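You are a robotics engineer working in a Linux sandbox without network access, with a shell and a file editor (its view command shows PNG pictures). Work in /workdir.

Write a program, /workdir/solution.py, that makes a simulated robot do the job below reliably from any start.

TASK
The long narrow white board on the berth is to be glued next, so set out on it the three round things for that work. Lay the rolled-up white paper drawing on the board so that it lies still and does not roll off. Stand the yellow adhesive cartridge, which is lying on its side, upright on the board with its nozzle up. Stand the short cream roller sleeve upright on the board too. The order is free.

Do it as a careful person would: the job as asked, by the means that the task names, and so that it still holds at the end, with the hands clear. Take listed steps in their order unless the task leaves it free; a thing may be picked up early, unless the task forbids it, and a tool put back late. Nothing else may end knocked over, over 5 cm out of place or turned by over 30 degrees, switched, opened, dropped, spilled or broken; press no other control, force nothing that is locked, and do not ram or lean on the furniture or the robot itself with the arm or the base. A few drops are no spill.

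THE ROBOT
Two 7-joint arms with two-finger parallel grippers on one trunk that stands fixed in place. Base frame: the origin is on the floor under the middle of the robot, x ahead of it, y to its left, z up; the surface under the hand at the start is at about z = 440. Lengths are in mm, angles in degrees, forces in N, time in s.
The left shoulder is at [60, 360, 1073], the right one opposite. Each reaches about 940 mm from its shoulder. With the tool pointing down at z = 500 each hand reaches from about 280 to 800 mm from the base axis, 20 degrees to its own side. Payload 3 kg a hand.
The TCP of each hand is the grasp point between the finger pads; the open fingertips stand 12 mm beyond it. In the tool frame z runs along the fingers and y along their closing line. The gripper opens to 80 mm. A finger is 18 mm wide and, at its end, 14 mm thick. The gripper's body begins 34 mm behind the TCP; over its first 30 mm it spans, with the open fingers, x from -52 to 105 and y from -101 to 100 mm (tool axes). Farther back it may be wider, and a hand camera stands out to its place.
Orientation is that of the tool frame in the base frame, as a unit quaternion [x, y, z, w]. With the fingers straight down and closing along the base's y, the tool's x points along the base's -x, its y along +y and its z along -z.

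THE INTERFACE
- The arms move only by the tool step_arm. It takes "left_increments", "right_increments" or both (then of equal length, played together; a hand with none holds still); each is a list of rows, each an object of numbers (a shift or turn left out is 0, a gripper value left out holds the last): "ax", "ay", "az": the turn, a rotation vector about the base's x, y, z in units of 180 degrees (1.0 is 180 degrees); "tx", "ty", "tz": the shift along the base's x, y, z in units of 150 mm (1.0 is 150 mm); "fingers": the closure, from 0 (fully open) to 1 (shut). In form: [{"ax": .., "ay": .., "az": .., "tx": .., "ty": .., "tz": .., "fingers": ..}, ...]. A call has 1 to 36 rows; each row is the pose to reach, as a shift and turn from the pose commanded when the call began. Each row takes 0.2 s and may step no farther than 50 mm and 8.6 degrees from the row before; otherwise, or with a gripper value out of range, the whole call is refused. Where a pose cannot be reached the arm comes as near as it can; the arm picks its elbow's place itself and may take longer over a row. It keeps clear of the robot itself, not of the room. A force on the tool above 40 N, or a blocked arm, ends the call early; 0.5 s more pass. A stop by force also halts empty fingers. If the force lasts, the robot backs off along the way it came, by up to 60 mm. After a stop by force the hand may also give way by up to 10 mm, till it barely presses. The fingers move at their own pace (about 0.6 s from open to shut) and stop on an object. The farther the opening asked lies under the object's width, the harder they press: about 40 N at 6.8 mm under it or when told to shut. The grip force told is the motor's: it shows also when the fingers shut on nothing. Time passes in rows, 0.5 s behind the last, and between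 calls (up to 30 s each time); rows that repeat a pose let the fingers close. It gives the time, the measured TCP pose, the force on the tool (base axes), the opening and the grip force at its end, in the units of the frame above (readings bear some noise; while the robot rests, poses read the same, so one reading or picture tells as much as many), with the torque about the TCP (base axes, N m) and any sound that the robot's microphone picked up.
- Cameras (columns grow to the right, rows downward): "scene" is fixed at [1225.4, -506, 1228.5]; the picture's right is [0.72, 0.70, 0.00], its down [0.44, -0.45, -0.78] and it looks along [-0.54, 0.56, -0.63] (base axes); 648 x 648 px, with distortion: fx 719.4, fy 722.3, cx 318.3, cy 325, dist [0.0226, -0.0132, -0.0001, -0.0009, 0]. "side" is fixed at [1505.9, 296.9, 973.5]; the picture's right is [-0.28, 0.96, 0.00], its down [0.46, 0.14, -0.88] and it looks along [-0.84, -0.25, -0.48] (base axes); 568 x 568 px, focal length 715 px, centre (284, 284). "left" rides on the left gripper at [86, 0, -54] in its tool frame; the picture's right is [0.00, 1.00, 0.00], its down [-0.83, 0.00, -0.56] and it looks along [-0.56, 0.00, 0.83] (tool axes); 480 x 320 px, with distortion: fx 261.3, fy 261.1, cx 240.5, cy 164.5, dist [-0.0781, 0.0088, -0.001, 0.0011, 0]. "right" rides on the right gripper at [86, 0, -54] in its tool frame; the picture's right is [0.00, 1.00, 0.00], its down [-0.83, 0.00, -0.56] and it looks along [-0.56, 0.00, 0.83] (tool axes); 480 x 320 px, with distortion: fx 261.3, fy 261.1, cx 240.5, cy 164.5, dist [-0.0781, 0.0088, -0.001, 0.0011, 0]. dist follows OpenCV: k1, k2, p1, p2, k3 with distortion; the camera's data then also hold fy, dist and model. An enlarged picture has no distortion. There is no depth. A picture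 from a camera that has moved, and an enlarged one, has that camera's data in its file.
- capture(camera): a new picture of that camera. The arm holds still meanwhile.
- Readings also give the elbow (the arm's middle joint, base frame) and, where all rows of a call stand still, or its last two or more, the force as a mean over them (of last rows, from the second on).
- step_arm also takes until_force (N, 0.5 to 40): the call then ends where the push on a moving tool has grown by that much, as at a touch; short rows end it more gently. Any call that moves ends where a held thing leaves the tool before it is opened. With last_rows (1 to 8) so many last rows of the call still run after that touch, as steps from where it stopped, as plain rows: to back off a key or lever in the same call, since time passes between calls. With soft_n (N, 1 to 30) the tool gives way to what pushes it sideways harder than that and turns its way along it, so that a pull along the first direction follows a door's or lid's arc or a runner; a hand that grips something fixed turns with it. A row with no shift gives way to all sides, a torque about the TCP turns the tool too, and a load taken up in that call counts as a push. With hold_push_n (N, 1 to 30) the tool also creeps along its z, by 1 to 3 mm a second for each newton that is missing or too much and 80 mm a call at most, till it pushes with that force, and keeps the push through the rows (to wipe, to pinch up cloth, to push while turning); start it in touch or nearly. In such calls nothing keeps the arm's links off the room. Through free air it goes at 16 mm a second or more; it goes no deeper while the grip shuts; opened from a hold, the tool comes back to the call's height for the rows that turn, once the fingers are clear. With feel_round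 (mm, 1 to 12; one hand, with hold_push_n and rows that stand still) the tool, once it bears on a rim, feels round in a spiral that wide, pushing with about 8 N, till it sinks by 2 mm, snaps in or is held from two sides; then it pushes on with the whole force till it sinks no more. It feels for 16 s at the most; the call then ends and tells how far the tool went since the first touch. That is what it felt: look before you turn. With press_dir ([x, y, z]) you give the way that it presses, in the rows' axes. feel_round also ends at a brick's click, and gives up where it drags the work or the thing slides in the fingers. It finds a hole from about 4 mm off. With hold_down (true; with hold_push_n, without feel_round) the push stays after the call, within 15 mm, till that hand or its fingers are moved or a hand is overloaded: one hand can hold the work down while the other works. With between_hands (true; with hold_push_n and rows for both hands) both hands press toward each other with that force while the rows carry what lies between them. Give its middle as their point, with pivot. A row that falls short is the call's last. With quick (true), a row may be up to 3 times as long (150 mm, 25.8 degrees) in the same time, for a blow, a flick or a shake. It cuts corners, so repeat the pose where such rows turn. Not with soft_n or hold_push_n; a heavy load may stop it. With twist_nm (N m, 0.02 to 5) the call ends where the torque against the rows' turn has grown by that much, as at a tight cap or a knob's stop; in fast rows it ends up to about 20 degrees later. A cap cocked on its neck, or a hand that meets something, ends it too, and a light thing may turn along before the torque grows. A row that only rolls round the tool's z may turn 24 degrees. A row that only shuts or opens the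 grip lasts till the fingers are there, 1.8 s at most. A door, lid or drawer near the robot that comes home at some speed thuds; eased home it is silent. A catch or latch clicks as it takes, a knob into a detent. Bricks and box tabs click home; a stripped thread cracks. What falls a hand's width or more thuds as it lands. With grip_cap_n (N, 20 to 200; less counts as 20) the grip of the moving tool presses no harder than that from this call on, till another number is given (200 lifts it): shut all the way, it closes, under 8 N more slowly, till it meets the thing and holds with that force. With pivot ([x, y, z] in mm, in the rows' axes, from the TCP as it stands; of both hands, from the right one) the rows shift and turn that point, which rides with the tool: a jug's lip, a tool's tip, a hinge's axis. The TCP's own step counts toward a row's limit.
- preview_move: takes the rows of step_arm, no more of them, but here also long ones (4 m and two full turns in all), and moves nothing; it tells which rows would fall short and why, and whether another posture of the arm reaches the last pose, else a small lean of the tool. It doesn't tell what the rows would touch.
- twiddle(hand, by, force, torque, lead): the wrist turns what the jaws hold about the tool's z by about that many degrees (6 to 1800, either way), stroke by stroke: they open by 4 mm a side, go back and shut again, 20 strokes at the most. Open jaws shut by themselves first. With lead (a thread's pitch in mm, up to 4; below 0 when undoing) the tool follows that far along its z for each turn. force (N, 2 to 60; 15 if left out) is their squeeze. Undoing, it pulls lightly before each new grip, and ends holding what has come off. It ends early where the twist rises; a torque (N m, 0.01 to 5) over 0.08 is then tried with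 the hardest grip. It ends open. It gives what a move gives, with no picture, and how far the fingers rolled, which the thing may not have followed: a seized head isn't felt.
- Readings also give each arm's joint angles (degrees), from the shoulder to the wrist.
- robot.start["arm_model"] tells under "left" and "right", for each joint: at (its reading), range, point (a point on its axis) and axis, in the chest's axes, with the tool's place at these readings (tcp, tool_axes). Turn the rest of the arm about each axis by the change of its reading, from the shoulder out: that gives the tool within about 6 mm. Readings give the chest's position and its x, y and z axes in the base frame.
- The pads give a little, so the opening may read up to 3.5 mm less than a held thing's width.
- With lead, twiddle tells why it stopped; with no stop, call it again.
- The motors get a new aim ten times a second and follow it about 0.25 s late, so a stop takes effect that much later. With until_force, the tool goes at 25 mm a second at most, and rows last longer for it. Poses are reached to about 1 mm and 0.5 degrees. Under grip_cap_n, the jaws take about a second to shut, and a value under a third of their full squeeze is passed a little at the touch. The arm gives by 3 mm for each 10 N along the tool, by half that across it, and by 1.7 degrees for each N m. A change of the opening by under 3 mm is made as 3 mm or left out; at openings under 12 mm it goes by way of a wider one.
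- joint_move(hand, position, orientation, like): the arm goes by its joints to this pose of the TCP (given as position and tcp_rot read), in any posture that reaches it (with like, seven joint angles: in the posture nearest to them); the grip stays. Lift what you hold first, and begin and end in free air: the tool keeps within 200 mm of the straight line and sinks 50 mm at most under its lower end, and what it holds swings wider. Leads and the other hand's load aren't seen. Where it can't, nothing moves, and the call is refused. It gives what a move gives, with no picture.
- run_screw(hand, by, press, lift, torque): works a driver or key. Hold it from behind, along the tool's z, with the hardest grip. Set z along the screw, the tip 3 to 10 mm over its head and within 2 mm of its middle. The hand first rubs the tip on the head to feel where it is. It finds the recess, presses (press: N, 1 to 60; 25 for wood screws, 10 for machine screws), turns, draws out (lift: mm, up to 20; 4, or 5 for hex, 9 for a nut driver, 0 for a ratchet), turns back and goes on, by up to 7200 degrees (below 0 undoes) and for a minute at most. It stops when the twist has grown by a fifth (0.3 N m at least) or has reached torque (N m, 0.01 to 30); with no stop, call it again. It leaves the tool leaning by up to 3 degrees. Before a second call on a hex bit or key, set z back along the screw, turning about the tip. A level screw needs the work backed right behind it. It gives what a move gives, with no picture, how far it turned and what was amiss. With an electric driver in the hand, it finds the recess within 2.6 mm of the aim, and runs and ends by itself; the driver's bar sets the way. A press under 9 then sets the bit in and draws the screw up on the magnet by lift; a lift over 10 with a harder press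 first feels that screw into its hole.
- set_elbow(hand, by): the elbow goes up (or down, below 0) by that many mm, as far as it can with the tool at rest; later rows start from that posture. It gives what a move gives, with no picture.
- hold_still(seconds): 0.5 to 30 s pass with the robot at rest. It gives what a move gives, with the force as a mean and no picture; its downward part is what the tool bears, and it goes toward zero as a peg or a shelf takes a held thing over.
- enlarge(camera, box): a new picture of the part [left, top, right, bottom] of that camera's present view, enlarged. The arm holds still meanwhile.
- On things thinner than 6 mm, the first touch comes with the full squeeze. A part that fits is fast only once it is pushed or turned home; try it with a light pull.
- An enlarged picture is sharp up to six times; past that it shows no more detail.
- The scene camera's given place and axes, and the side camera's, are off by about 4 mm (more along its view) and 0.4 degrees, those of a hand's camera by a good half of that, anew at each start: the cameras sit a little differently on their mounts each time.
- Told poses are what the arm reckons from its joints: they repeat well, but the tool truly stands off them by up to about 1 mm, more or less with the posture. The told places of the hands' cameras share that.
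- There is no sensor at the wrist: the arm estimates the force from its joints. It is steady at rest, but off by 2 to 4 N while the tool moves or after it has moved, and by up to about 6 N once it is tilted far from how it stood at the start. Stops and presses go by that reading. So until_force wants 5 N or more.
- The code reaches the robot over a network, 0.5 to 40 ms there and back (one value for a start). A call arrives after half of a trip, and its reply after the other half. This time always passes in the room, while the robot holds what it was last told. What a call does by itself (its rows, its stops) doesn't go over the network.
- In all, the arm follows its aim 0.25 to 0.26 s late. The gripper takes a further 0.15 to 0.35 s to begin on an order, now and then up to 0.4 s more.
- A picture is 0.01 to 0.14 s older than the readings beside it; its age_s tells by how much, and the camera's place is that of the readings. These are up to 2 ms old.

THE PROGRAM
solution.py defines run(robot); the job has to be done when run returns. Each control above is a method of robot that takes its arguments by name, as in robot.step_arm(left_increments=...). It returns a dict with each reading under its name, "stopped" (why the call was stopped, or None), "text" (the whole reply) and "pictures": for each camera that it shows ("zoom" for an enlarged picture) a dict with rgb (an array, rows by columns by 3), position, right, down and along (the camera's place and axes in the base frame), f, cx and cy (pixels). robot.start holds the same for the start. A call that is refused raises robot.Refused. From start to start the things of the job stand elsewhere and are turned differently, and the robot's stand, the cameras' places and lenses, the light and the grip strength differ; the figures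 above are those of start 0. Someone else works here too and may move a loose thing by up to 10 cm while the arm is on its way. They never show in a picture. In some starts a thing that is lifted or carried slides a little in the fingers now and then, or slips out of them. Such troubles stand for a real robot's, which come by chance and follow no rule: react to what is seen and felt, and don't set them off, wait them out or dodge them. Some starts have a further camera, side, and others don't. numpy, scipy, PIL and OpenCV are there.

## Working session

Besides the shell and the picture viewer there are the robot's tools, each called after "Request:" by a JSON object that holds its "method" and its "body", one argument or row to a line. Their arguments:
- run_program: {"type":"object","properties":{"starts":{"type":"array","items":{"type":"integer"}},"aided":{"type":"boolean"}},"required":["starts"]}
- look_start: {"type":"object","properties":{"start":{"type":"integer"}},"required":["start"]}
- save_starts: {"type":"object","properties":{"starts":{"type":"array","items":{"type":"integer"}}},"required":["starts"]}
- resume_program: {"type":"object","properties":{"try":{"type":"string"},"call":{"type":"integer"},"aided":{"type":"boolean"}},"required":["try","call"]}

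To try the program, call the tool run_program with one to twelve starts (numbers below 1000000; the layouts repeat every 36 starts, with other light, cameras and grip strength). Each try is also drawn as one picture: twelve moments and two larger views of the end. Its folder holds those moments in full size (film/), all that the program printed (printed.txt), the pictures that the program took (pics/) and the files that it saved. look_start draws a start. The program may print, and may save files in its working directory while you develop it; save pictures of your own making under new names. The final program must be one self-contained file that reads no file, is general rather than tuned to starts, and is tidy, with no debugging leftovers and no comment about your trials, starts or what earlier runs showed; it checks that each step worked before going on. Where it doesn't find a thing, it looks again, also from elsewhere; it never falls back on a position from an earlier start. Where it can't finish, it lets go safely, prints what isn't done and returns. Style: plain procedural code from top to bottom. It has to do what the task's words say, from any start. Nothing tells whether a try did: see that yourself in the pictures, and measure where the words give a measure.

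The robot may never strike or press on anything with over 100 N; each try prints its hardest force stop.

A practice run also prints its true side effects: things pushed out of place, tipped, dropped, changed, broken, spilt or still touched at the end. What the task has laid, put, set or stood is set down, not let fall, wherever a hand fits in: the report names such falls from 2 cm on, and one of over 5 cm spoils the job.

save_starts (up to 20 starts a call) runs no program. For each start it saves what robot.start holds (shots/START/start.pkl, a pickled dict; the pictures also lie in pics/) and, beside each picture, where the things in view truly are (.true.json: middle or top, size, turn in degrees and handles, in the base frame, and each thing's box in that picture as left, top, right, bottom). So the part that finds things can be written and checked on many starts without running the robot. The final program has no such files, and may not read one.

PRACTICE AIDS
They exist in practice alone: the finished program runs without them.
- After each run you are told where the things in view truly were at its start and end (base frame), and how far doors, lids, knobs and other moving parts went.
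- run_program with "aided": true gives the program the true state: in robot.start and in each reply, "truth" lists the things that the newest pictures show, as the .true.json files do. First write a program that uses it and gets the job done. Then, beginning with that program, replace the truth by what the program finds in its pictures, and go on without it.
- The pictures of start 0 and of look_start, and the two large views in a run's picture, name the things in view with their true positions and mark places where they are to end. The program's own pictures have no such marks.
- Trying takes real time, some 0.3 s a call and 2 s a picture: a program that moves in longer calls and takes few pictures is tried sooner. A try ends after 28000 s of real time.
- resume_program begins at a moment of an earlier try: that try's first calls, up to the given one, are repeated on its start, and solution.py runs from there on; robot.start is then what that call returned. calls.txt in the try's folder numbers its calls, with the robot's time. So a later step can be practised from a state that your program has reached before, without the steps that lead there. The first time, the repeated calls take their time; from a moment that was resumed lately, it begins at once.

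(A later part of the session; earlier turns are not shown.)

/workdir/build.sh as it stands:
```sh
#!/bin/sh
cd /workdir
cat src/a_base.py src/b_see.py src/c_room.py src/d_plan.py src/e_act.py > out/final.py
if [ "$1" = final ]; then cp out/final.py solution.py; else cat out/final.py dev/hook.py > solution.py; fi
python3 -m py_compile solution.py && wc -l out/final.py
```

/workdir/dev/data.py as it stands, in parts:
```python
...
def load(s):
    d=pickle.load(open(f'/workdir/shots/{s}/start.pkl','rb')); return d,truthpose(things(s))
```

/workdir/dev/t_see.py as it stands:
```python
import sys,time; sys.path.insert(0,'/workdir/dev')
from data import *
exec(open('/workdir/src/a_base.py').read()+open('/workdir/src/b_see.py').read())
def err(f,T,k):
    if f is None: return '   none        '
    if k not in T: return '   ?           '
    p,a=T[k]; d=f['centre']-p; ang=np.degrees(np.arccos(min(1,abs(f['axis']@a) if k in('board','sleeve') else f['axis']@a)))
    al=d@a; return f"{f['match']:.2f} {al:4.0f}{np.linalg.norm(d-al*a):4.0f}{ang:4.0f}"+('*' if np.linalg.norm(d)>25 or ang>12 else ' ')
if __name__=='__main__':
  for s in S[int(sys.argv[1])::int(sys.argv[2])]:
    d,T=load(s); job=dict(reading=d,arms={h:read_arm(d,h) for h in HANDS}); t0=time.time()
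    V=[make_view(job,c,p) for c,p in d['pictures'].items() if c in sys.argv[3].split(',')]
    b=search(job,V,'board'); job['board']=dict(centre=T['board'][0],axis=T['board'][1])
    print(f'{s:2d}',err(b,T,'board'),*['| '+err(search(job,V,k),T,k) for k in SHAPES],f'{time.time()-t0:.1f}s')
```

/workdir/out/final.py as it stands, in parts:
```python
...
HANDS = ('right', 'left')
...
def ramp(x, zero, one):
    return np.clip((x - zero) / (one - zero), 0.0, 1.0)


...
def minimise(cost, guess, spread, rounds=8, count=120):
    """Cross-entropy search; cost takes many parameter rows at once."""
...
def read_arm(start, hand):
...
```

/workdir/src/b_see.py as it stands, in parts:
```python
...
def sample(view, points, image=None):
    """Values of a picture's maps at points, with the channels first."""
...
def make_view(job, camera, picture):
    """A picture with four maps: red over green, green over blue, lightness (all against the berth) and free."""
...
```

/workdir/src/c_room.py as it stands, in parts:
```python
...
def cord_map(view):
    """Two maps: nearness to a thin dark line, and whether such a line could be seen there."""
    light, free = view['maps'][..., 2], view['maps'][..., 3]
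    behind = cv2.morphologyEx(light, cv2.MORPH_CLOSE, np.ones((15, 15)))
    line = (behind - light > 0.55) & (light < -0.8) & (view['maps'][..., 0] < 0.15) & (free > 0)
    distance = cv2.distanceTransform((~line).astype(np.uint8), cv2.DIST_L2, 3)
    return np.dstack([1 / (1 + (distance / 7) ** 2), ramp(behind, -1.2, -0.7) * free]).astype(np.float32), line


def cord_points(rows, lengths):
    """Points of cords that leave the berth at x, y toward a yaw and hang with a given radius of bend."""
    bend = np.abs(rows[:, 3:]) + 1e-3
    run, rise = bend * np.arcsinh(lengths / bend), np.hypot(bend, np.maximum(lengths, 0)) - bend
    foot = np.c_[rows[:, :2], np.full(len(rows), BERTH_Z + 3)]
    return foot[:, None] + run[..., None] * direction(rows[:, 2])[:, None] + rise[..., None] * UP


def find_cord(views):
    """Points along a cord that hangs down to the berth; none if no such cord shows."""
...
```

View /workdir/out/a.png

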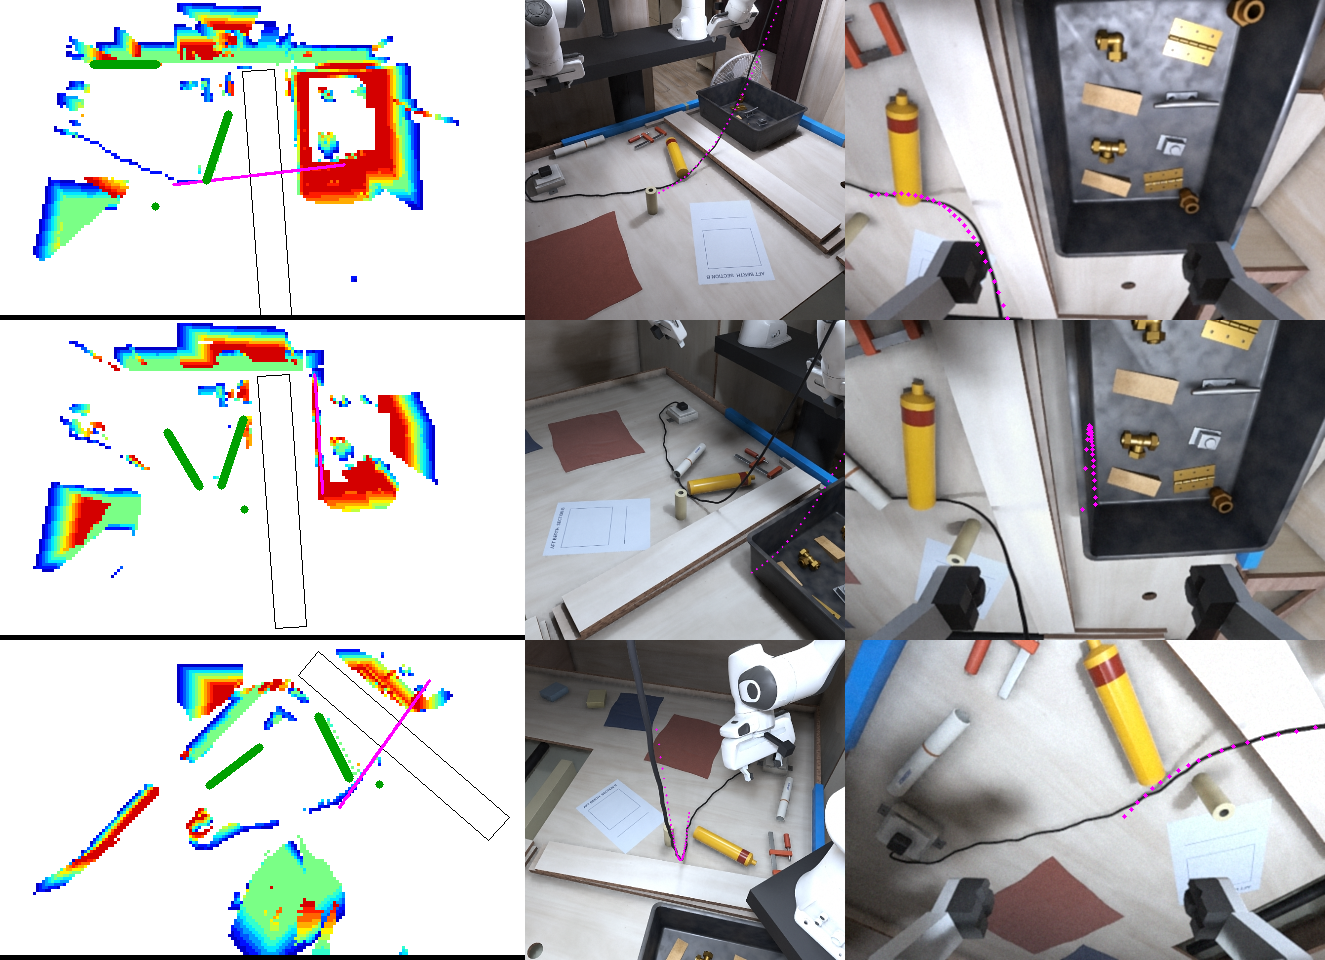

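```bash
cd /workdir && cat > dev/t_c17.py <<'EOF'
import sys,time; sys.path.insert(0,'/workdir/dev')
from t_room import *
s=17
C=pickle.load(open(f'runs/006_start{s}/caps.pkl','rb'))
d,T=load(s); V={}
for c in C:
    job=dict(reading=c['state'],arms={h:read_arm(d,h) for h in HANDS})
    V[c['tag']]=make_view(job,c['cam'],c['pic'])
views=[V[t] for t in 'S L0 L1 R1 R2'.split()]
maps,lines=zip(*[cord_map(v) for v in views])
def ns(points): return np.stack([sample(view, points, image) for view, image in zip(views, maps)], axis=1)
def cost(rows):
    near,seen=ns(cord_points(rows,np.linspace(-20,520,28))); return -(((near*seen).sum(0)/(seen.sum(0)+1.5))**2).mean(1)
row,v=minimise(cost,[605,-38,1.64,165],[15,15,.1,30],rounds=12); print(row,v)
n,se=ns(cord_points(row[None],np.linspace(-20,520,28)))
np.set_printoptions(linewidth=200); print((n[:,0]*9).round().astype(int)); print((se[:,0]*9).round().astype(int))
c=find_cord(views); print(c[8],c[60]); n,se=ns(c[None,4:112:4]); print((((n*se).sum(0)/(se.sum(0)+1.5))**2).mean());print((n[:,0]*9).round().astype(int)); print((se[:,0]*9).round().astype(int))
EOF
python3 dev/t_c17.py
```

```text
[599.17339139 -45.64882178   1.62557072 185.87075589] -0.28351852
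[[9 8 9 9 9 9 9 8 9 9 9 9 9 9 9 8 7 7 9 6 5 6 9 8 9 2 9 3]
 [8 3 2 6 9 9 9 9 9 8 8 7 7 8 8 9 9 9 9 9 8 7 8 0 0 0 0 0]
 [1 1 0 0 0 0 0 0 1 1 2 5 7 7 0 0 0 0 0 0 0 0 0 0 0 0 0 0]
 [9 9 4 2 7 9 4 1 0 0 0 0 0 0 0 0 0 0 0 0 0 0 0 0 0 0 0 0]
 [9 9 9 8 7 9 9 9 9 9 9 9 9 9 0 0 0 0 0 0 0 0 0 0 0 0 0 0]]
[[9 9 9 9 9 9 9 9 9 9 9 9 9 9 9 9 9 7 2 2 9 9 9 9 9 9 8 8]
 [9 9 9 9 9 9 9 9 9 9 9 9 9 9 9 9 9 9 9 9 9 9 9 0 0 0 0 0]
 [0 0 0 0 0 0 0 0 0 0 0 0 9 9 0 0 0 0 0 0 0 0 0 0 0 0 0 0]
 [9 9 9 9 9 9 9 0 0 0 0 0 0 0 0 0 0 0 0 0 0 0 0 0 0 0 0 0]
 [9 9 9 9 9 9 9 9 9 5 9 9 9 9 0 0 0 0 0 0 0 0 0 0 0 0 0 0]]
[584.37980329 318.35418426 443.        ] [396.23008816 305.69223993 602.77649064]
0.3087167
[[2 1 2 4 1 0 0 0 0 0 0 1 1 1 3 7 8 3 1 8 2 0 0 0 0 0 0]
 [9 9 9 9 9 9 9 9 9 9 9 9 9 9 9 9 9 9 9 9 9 9 9 9 9 8 4]
 [9 9 9 9 9 9 9 9 9 9 9 9 9 9 9 9 9 9 9 9 9 9 9 9 9 9 5]
 [1 0 0 0 0 0 0 0 0 0 0 0 0 0 0 0 0 0 0 0 0 0 0 0 0 0 0]
 [0 0 0 0 0 0 0 0 0 0 0 0 0 0 0 0 0 0 0 0 0 0 0 0 0 0 0]]
[[0 0 1 1 0 0 0 0 0 0 0 0 0 0 0 7 9 0 0 0 0 0 0 0 0 0 0]
 [9 9 9 9 9 9 9 9 9 9 9 9 9 9 9 9 9 9 9 9 9 9 9 9 9 9 9]
 [9 9 9 9 9 9 9 9 9 9 9 9 9 9 9 9 9 9 9 9 9 9 9 9 9 9 0]
 [6 4 2 1 1 1 0 0 0 0 0 0 0 0 0 0 0 0 0 0 0 0 0 0 0 0 0]
 [0 0 0 0 0 0 0 0 0 0 0 0 0 0 0 0 0 0 0 0 0 0 0 0 0 0 0]]
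```

```bash
cd /workdir && python3 - <<'EOF'
s=open('src/c_room.py').read()
s=s.replace('''    line = (behind - light > 0.55) & (light < -0.8) & (view['maps'][..., 0] < 0.15) & (free > 0)
''','''    line = (behind - light > 0.55) & (light < -0.8) & (view['maps'][..., 0] < 0.15) & (free > 0)
    line &= ~ndimage.binary_dilation(ndimage.binary_erosion(line, np.ones((8, 8))), np.ones((17, 17)))
''')
s=s.replace("ramp(behind, -1.2, -0.7) * free","ramp(behind, -1.1, -0.4) * free")
open('src/c_room.py','w').write(s)
EOF
python3 dev/t_c17.py | head -12 | cut -c1-150; ./build.sh
```

```text
[599.55325972 -44.79758179   1.62667655 185.16161607] -0.27052203
[[8 7 9 9 9 9 9 8 9 9 9 9 9 9 9 8 7 7 9 6 5 6 9 7 9 2 9 3]
 [8 3 2 6 9 9 9 9 9 8 8 7 7 8 8 9 9 9 9 9 8 7 8 0 0 0 0 0]
 [1 1 0 0 0 0 0 0 1 1 2 6 7 7 0 0 0 0 0 0 0 0 0 0 0 0 0 0]
 [9 9 4 2 8 9 4 1 0 0 0 0 0 0 0 0 0 0 0 0 0 0 0 0 0 0 0 0]
 [9 9 9 8 7 9 9 9 9 9 9 9 9 9 0 0 0 0 0 0 0 0 0 0 0 0 0 0]]
[[9 9 9 7 7 9 9 9 9 9 9 9 9 9 9 9 9 4 0 0 5 8 9 5 8 8 5 5]
 [9 9 9 9 9 9 9 9 9 9 9 9 9 9 9 9 9 9 9 9 9 9 9 0 0 0 0 0]
 [0 0 0 0 0 0 0 0 0 0 0 0 9 9 0 0 0 0 0 0 0 0 0 0 0 0 0 0]
 [9 9 9 9 9 9 9 0 0 0 0 0 0 0 0 0 0 0 0 0 0 0 0 0 0 0 0 0]
 [9 9 8 9 9 9 9 9 9 3 9 9 9 9 0 0 0 0 0 0 0 0 0 0 0 0 0 0]]
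[599.39981415 -45.76603937 443.        ] [587.34157603 165.33970056 576.65808388]
1197 out/final.py
```

Request:
{"method": "run_program", "body": {
  "starts": [1]
}}

```text
start 1: the program ran to its end; ended at 300 s after 180 calls; force stops 0; side effects: none; picture: runs/008_start1/film.png
truly, at the start (base frame, mm): roller sleeve middle [666.0, -184.0, 490.0], turned -94.0 degrees; lining board middle [650.0, 136.0, 473.0], turned -86.0 degrees; rolled joinery drawing middle [331.0, -252.0, 456.0], turned -22.0 degrees; bonding adhesive cartridge middle [488.0, -30.0, 463.0], turned -108.0 degrees; work light cord middle [576.0, 23.0, 796.0]; oak wedge middle [560.0, 340.0, 454.0], turned -103.0 degrees; brass tee middle [483.0, 339.0, 459.0], turned -95.0 degrees; parts crate middle [430.0, 395.0, 502.0], turned -87.0 degrees; lining board middle [670.0, 148.0, 451.0], turned -88.0 degrees; brass hinge middle [560.0, 455.0, 447.0], turned -79.0 degrees; bronze union middle [590.0, 505.0, 469.0], turned -90.0 degrees; door catch middle [475.0, 455.0, 455.0], turned -99.0 degrees; oak wedge middle [390.0, 340.0, 454.0], turned -99.0 degrees; deck cleat middle [390.0, 455.0, 460.0], turned -87.0 degrees; brass elbow middle [310.0, 335.0, 460.0], turned -89.0 degrees; work light plug middle [350.0, -500.0, 482.0], turned 0.0 degrees
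truly, at the end (base frame, mm): roller sleeve middle [663.0, -185.0, 490.0], turned -95.0 degrees; lining board middle [650.0, 136.0, 473.0], turned -86.0 degrees; rolled joinery drawing middle [556.0, 129.0, 500.0], turned -176.0 degrees; bonding adhesive cartridge middle [749.0, 161.0, 600.0], turned -46.0 degrees; work light cord middle [543.0, 41.0, 793.0]
```

```bash
cd /workdir && grep -v '^ *$' runs/008_start1/printed.txt | cut -c1-210 | head -120
```

```text
[3|10]  send l 10 [379, 300, 830] z [-0.1, -0.0, -1.0] e1 q [13, -2, -2, 166, 2, 20, 9] w 79.9 F [0, 0, 0] 
[5|15]  send r 10 [419, -120, 820] z [-0.3, 0.0, -0.9] e1 q [20, 17, 11, 138, 10, 43, 23] w 79.9 F [0, -1, 1] 
[5|26] locate roll [0, 1, 2, 3, 4, 5] roll_ [329, -253, 456] ax[0.92, -0.38, 0.0] m0.72 
[5|27] locate sleeve [0, 1, 2, 3, 4, 5] sleeve^ [665, -185, 490] ax[0.0, 0.0, 1.0] m0.87 
[5|28] locate cartridge [0, 1, 2, 3, 4, 5] cartridge_ [491, -32, 464] ax[-0.95, 0.31, -0.0] m0.80 
[5|29] stock True board_ [753, 142, 484] ax[-1.0, -0.07, 0.0] m0.71 cord [[629, -145, 443], [601, 112, 576]]
[5|29]  route r [420, -140, 950] cost -0.01 top 950
[12|38]  send r 5 [421, -140, 950] z [-0.2, 0.0, -1.0] e1 q [19, -5, 11, 142, 9, 54, 23] w 79.9 F [0, 1, 1] 
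[12|39]  route l [494, 106, 760] cost 0.06 top 830
[15|44]  send l 8 [494, 106, 759] z [-0.5, -0.0, -0.9] e1 q [20, 38, 7, 113, 10, 57, 18] w 79.9 F [0, 3, -1] 
[15|47]  route l [370, 330, 1000] cost 0.13 top 1000
[19|53]  send l 11 [370, 330, 1000] z [-0.2, -0.0, -1.0] e1 q [8, -30, -3, 158, 0, 65, 5] w 79.9 F [-1, 2, 0] 
[19|54]  route r [518, -146, 760] cost 0.04 top 950
[21|58]  send r 7 [518, -146, 760] z [-0.3, -0.0, -1.0] e1 q [17, 32, 7, 124, 3, 38, 20] w 79.9 F [0, 0, 0] 
[21|61] locate roll [2, 3, 4, 5, 6, 7] roll_ [331, -253, 456] ax[0.93, -0.38, -0.0] m0.75 
[21|62] locate sleeve [2, 3, 4, 5, 6, 7] sleeve^ [666, -185, 490] ax[0.0, 0.0, 1.0] m0.88 
[21|63] locate cartridge [2, 3, 4, 5, 6, 7] cartridge_ [491, -32, 464] ax[-0.95, 0.31, -0.0] m0.82 
[21|64] stock True board_ [753, 142, 484] ax[-1.0, -0.07, 0.0] m0.73 cord [[630, -108, 443], [591, 128, 603]]
[21|69] grasps roll [('r', np.float64(4.15), [39, 0, 9], [-0.2, 0.1, -1.0], [-0.9, 0.4, 0.2]), ('r', np.float64(4.17), [-39, 0, 9], [-0.2, 0.1, -1.0], [0.9, -0.4, -0.2]), ('l', np.float64(6.28), [20, 0, 2], [-0
[21|69]  route r [390, -277, 586] cost 0.07 top 760
[33|84]  send r 8 [389, -276, 586] z [-0.2, 0.1, -1.0] e1 q [4, 54, 8, 142, 11, -6, 20] w 54.0 F [-1, 1, 0] 
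[33|87] locate roll [8] roll_ [330, -252, 456] ax[0.93, -0.36, 0.0] m0.79 
[36|90]  send r 7 [377, -271, 512] z [-0.2, 0.1, -1.0] e1 q [5, 68, 7, 132, 10, -11, 20] w 54.0 F [1, 1, 1] 
[36|92] locate roll [9] roll_ [330, -252, 456] ax[0.92, -0.39, -0.0] m0.79 
[37|93]  send r 2 [375, -271, 502] z [-0.2, 0.1, -1.0] e1 q [5, 70, 8, 131, 11, -12, 20] w 54.0 F [-2, 1, 0] 
[39|97]  send r 10 [368, -267, 458] z [-0.2, 0.1, -1.0] e1 q [5, 78, 8, 124, 10, -13, 20] w 54.0 F [-1, 1, 0] 
[41|102]  send r 3 [368, -267, 458] z [-0.2, 0.1, -1.0] e0 q [5, 78, 8, 124, 10, -13, 20] w 30.7 F [0, 0, 0] 
[43|106]  send r 6 [368, -267, 498] z [-0.2, 0.1, -1.0] e0 q [5, 71, 8, 131, 11, -12, 21] w 30.3 F [-1, 0, 0] 
[43|111] hold [10, 11, 12] m0.65 [37.1, 0.0, 10.9] ang -103.7
[43|111] placings [(np.float64(5.23), 150, [0.2, 0.0, -1.0], [1.0, 0.1, 0.2])]
[43|112]  route r [565, 129, 542] cost 2.92 top 679
[46|119]  send r 23 [394, -245, 520] z [-0.1, -0.0, -1.0] e157 q [17, 66, 1, 131, 1, -10, 7] w 0.0 F [-2, -1, -1] stopped in row 7 (right hand): the held thing left the tool; the commanded pose is now the
[48|123]  send r 3 [394, -245, 520] z [-0.1, -0.0, -1.0] e0 q [17, 66, 1, 131, 1, -10, 7] w 37.0 F [-2, -1, 0] 
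[50|128]  send r 3 [394, -245, 520] z [-0.1, -0.0, -1.0] e0 q [17, 66, 1, 131, 1, -10, 7] w 54.0 F [-2, -1, -1] 
[52|133]  send r 8 [405, -244, 609] z [-0.1, -0.0, -1.0] e0 q [17, 49, 1, 142, 1, -4, 7] w 54.0 F [0, 0, 0] 
[54|145] locate roll [13, 14, 15, 16] roll_ [360, -286, 456] ax[1.0, -0.0, -0.0] m0.74 
[54|145] locate sleeve [13, 14, 15, 16] sleeve^ [664, -184, 490] ax[0.0, 0.0, 1.0] m0.84 
[54|146] locate cartridge [13, 14, 15, 16] cartridge_ [492, -32, 464] ax[-0.95, 0.31, -0.0] m0.77 
[54|146] grasps roll [('r', np.float64(4.15), [-20, 0, -1], [-0.2, 0.0, -1.0], [-1.0, 0.0, 0.2]), ('r', np.float64(4.2), [-39, 0, 9], [-0.2, 0.0, -1.0], [1.0, -0.0, -0.2])]
[54|147]  route r [363, -286, 586] cost -0.05 top 609
[58|154]  send r 3 [363, -286, 586] z [-0.2, 0.0, -1.0] e1 q [9, 53, 3, 145, 2, -8, 9] w 54.0 F [0, 0, 0] 
[58|155] locate roll [17] roll_ [358, -286, 456] ax[1.0, 0.01, -0.0] m0.78 
[60|160]  send r 7 [348, -287, 512] z [-0.2, -0.0, -1.0] e1 q [10, 68, 2, 136, 2, -14, 8] w 54.0 F [0, 0, 1] 
[60|162] locate roll [18] roll_ [358, -287, 456] ax[1.0, 0.01, 0.0] m0.72 
[61|164]  send r 2 [347, -287, 502] z [-0.2, -0.0, -1.0] e0 q [10, 70, 2, 134, 2, -14, 8] w 54.0 F [0, 1, 1] 
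[64|170]  send r 10 [339, -286, 458] z [-0.2, -0.0, -1.0] e1 q [10, 78, 2, 128, 2, -16, 8] w 54.0 F [1, 1, 0] 
[65|173]  send r 3 [339, -286, 458] z [-0.2, -0.0, -1.0] e0 q [10, 78, 2, 128, 2, -16, 8] w 30.3 F [1, 1, 0] 
[67|178]  send r 6 [339, -286, 493] z [-0.2, -0.0, -1.0] e5 q [10, 72, 2, 134, 2, -16, 8] w 0.0 F [0, 0, -2] stopped in row 6 (right hand): the held thing left the tool; the commanded pose is now the
[68|182]  send r 3 [339, -286, 493] z [-0.2, -0.0, -1.0] e0 q [10, 72, 2, 134, 2, -16, 8] w 37.0 F [0, 0, -2] 
[70|185]  send r 3 [339, -286, 493] z [-0.2, -0.0, -1.0] e0 q [10, 72, 2, 134, 2, -16, 8] w 54.0 F [0, 0, -2] 
[72|189]  send r 8 [354, -286, 582] z [-0.2, -0.0, -1.0] e1 q [10, 54, 3, 146, 3, -10, 8] w 54.0 F [-1, 1, 0] 
[74|201] locate roll [19, 20, 21, 22] roll_ [360, -286, 456] ax[1.0, -0.01, -0.0] m0.75 
[74|202] locate sleeve [19, 20, 21, 22] sleeve^ [663, -184, 490] ax[0.0, 0.0, 1.0] m0.85 
[74|203] locate cartridge [19, 20, 21, 22] cartridge_ [492, -32, 464] ax[-0.95, 0.31, -0.01] m0.76 
[74|203] grasps roll [('r', np.float64(4.23), [-20, 0, -1], [-0.2, 0.0, -1.0], [-1.0, 0.0, 0.2]), ('r', np.float64(4.24), [-39, 0, 9], [-0.2, 0.0, -1.0], [1.0, -0.0, -0.2])]
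[74|203]  route r [363, -286, 586] cost -0.08 top 587
[78|211]  send r 1 [363, -286, 586] z [-0.2, -0.0, -1.0] e0 q [9, 54, 3, 145, 3, -9, 9] w 54.0 F [-1, 0, 0] 
[78|212] locate roll [23] roll_ [357, -285, 456] ax[1.0, -0.01, -0.0] m0.77 
[80|216]  send r 7 [347, -285, 512] z [-0.2, 0.0, -1.0] e1 q [10, 68, 3, 136, 3, -13, 9] w 54.0 F [0, 0, 1] 
[80|218] locate roll [24] roll_ [360, -285, 457] ax[1.0, -0.0, 0.01] m0.72 
[81|220]  send r 2 [347, -285, 504] z [-0.2, 0.0, -1.0] e0 q [10, 70, 3, 135, 3, -16, 9] w 54.0 F [-2, -1, 1] 
[84|226]  send r 10 [340, -286, 459] z [-0.2, 0.0, -1.0] e0 q [10, 78, 3, 128, 2, -16, 8] w 54.0 F [2, 0, 0] 
[85|230]  send r 3 [340, -286, 459] z [-0.2, -0.0, -1.0] e0 q [10, 78, 3, 128, 3, -16, 8] w 30.3 F [0, 0, 0] 
[87|236]  send r 6 [340, -286, 499] z [-0.2, -0.0, -1.0] e0 q [10, 71, 3, 134, 3, -16, 8] w 30.3 F [0, 0, -2] 
[87|241] hold [25, 26, 27] m0.62 [-15.4, 0.0, -1.7] ang -102.0
[87|242] placings [(np.float64(4.61), 195, [0.2, 0.0, -1.0], [1.0, 0.1, 0.2]), (np.float64(7.21), 240, [-0.2, -0.0, -1.0], [-1.0, -0.1, 0.2])]
[87|242]  route r [574, 129, 542] cost 3.59 top 637
[87|243]  route r [498, 124, 542] cost 1.72 top 606
[94|263]  send r 22 [410, -301, 636] z [0.1, -0.1, -1.0] e2 q [42, 55, -32, 146, -43, -27, -57] w 30.3 F [-1, 0, 0] 
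[99|282]  send r 22 [574, 128, 541] z [0.2, 0.0, -1.0] e1 q [33, 87, 14, 61, -46, 29, -111] w 30.3 F [0, -1, 1] 
[99|283] hold [28] m0.54 [-15.4, 0.0, -1.7] ang -102.0
[101|293]  send r 4 [573, 129, 516] z [0.2, 0.0, -1.0] e3 q [34, 93, 15, 54, -44, 30, -114] w 30.3 F [-1, -1, 4] 
[102|304]  send r 12 [573, 130, 508] z [0.2, 0.0, -1.0] e20 q [34, 95, 15, 51, -44, 30, -114] w 30.3 F [-1, -2, 3] stopped in row 5 (right hand): the force on the tool changed by as much as was asked; the 
[104|312]  send r 9 [573, 129, 507] z [0.2, 0.0, -1.0] e19 q [34, 95, 15, 51, -44, 30, -115] w 30.3 F [0, 0, 1] stopped in row 4 (right hand): the force on the tool changed by as much as was asked; the 
[104|313] hold [29] m0.53 [-15.4, 0.0, -1.7] ang -102.0
[105|321]  send r 3 [573, 129, 507] z [0.2, 0.0, -1.0] e0 q [34, 95, 15, 51, -44, 30, -114] w 37.4 F [0, 1, 0] 
[107|327]  send r 3 [573, 129, 507] z [0.2, 0.0, -1.0] e0 q [34, 95, 15, 51, -44, 30, -114] w 54.4 F [0, 1, 0] 
[109|334]  send r 8 [553, 128, 594] z [0.2, 0.0, -1.0] e1 q [33, 74, 13, 77, -48, 26, -106] w 54.4 F [0, 0, -2] 
[111|344] locate roll [30, 31, 32, 33] roll_ [556, 128, 500] ax[-1.0, -0.08, -0.0] m0.72 
[111|345] locate sleeve [30, 31, 32, 33] sleeve^ [663, -184, 490] ax[0.0, 0.0, 1.0] m0.87 
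[111|345] locate cartridge [30, 31, 32, 33] cartridge_ [491, -33, 464] ax[-0.95, 0.3, -0.01] m0.78 
[111|347] grasps sleeve [('r', np.float64(0.24), [0, 0, 32], [-0.0, 0.0, -1.0], [-0.5, 0.9, 0.0]), ('r', np.float64(0.24), [0, 0, 32], [-0.0, 0.0, -1.0], [-0.9, 0.3, 0.0]), ('r', np.float64(0.24), [0, 0, 32], [
[111|348]  route r [663, -184, 652] cost 0.95 top 652
[111|349]  route r [663, -184, 652] cost 0.96 top 652
[111|350]  route r [663, -184, 652] cost 0.96 top 652
[122|365]  send r 19 [567, -59, 641] z [0.1, -0.0, -1.0] e1 q [31, 55, -2, 110, -16, 11, -25] w 58.5 F [-1, 1, 0] 
[126|373]  send r 19 [663, -184, 652] z [0.0, -0.0, -1.0] e1 q [33, 59, -16, 98, 31, 27, 57] w 58.5 F [0, 0, -1] 
[126|374] locate sleeve [34] sleeve^ [666, -185, 490] ax[0.0, 0.0, 1.0] m0.73 
[128|378]  send r 7 [666, -185, 578] z [0.0, 0.0, -1.0] e1 q [30, 70, -13, 88, 32, 25, 57] w 58.5 F [1, 1, 2] 
[128|380] locate sleeve [35] sleeve^ [666, -186, 490] ax[0.0, 0.0, 1.0] m0.84 
[130|382]  send r 2 [666, -186, 567] z [-0.0, -0.0, -1.0] e0 q [30, 72, -13, 87, 31, 25, 57] w 58.5 F [-1, 0, 0] 
[132|386]  send r 9 [666, -186, 522] z [0.0, 0.0, -1.0] e0 q [29, 80, -12, 79, 31, 24, 58] w 58.5 F [1, -2, 1] 
[134|389]  send r 3 [666, -186, 522] z [0.0, 0.0, -1.0] e1 q [29, 80, -12, 79, 31, 25, 58] w 21.1 F [1, -1, 2] 
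[135|392]  send r 3 [666, -186, 521] z [0.0, 0.0, -1.0] e1 q [29, 80, -12, 79, 31, 24, 58] w 41.1 F [-1, 0, 0] 
[136|394]  send r 3 [666, -186, 521] z [0.0, 0.0, -1.0] e0 q [29, 80, -12, 79, 31, 24, 58] w 57.7 F [-1, 0, 0] 
[139|399]  send r 8 [666, -186, 612] z [0.0, 0.0, -1.0] e1 q [31, 65, -14, 93, 30, 26, 57] w 57.7 F [0, 0, -1] 
[139|401] grasps sleeve [('r', np.float64(0.24), [0, 0, 32], [0.0, 0.0, -1.0], [0.0, 1.0, 0.0]), ('r', np.float64(0.24), [0, 0, 32], [-0.0, 0.0, -1.0], [-0.6, 0.8, 0.0]), ('r', np.float64(0.24), [0, 0, 32], [-0
[139|401]  route r [666, -186, 652] cost -0.07 top 652
[142|408]  send r 5 [666, -186, 652] z [0.0, 0.0, -1.0] e0 q [37, 60, -20, 97, 38, 29, 82] w 57.7 F [0, 2, -1] 
[142|409] locate sleeve [36] sleeve^ [665, -185, 490] ax[0.0, 0.0, 1.0] m0.70 
[145|414]  send r 7 [665, -185, 577] z [-0.0, -0.0, -1.0] e0 q [34, 72, -18, 87, 38, 27, 84] w 57.7 F [-1, 0, 0] 
[145|416] locate sleeve [37] sleeve^ [665, -186, 490] ax[0.0, 0.0, 1.0] m0.82 
[146|418]  send r 2 [664, -186, 567] z [0.0, 0.0, -1.0] e1 q [34, 73, -18, 86, 40, 27, 82] w 57.7 F [0, -1, 1] 
[148|422]  send r 10 [665, -186, 522] z [-0.0, 0.0, -1.0] e0 q [33, 81, -17, 78, 40, 27, 83] w 57.7 F [-1, 1, 1] 
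[150|425]  send r 3 [665, -186, 522] z [-0.0, 0.0, -1.0] e0 q [33, 81, -17, 79, 40, 27, 83] w 21.1 F [0, 1, 1] 
[152|429]  send r 3 [665, -186, 522] z [-0.0, 0.0, -1.0] e0 q [33, 81, -17, 79, 40, 27, 83] w 41.1 F [-1, 0, 0] 
[153|432]  send r 3 [665, -186, 522] z [-0.0, 0.0, -1.0] e0 q [33, 81, -17, 79, 40, 27, 83] w 58.1 F [-1, 1, 0] 
[155|437]  send r 8 [664, -187, 612] z [-0.0, 0.0, -1.0] e1 q [36, 66, -19, 92, 39, 28, 82] w 58.1 F [0, 0, -1] 
[155|440] grasps sleeve [('r', np.float64(0.24), [0, 0, 32], [0.0, 0.0, -1.0], [0.0, 1.0, 0.0]), ('r', np.float64(0.24), [0, 0, 32], [-0.0, 0.0, -1.0], [-0.6, 0.8, 0.0]), ('r', np.float64(0.24), [0, 0, 32], [-0
[155|440]  route r [665, -186, 652] cost -0.07 top 652
[159|447]  send r 2 [664, -186, 652] z [-0.0, 0.0, -1.0] e0 q [37, 61, -20, 97, 38, 30, 82] w 58.1 F [0, 0, -1] 
[159|448] locate sleeve [38] sleeve^ [665, -186, 490] ax[0.0, 0.0, 1.0] m0.68 
[162|453]  send r 7 [665, -186, 577] z [-0.0, 0.0, -1.0] e1 q [34, 72, -18, 88, 39, 27, 83] w 58.1 F [0, 1, 1] 
[162|455] locate sleeve [39] sleeve^ [665, -186, 490] ax[0.0, 0.0, 1.0] m0.83 
[163|457]  send r 2 [665, -187, 567] z [-0.0, 0.0, -1.0] e0 q [34, 73, -17, 86, 39, 27, 83] w 58.1 F [-1, 0, 0] 
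[165|461]  send r 10 [665, -186, 522] z [-0.0, -0.0, -1.0] e0 q [33, 81, -17, 78, 38, 27, 85] w 58.1 F [-2, 0, 0] 
[167|465]  send r 3 [665, -186, 522] z [0.0, -0.0, -1.0] e0 q [33, 81, -17, 79, 39, 26, 85] w 21.1 F [-1, 1, 1] 
[168|469]  send r 3 [665, -186, 522] z [0.0, -0.0, -1.0] e0 q [33, 81, -17, 79, 39, 26, 85] w 41.1 F [-1, 1, 0] 
[170|471]  send r 3 [665, -186, 522] z [0.0, -0.0, -1.0] e0 q [33, 81, -17, 79, 39, 26, 85] w 58.1 F [-1, 1, 0] 
[172|475]  send r 8 [664, -186, 612] z [0.0, -0.0, -1.0] e1 q [36, 67, -20, 92, 40, 28, 82] w 58.1 F [0, 1, 0] 
```

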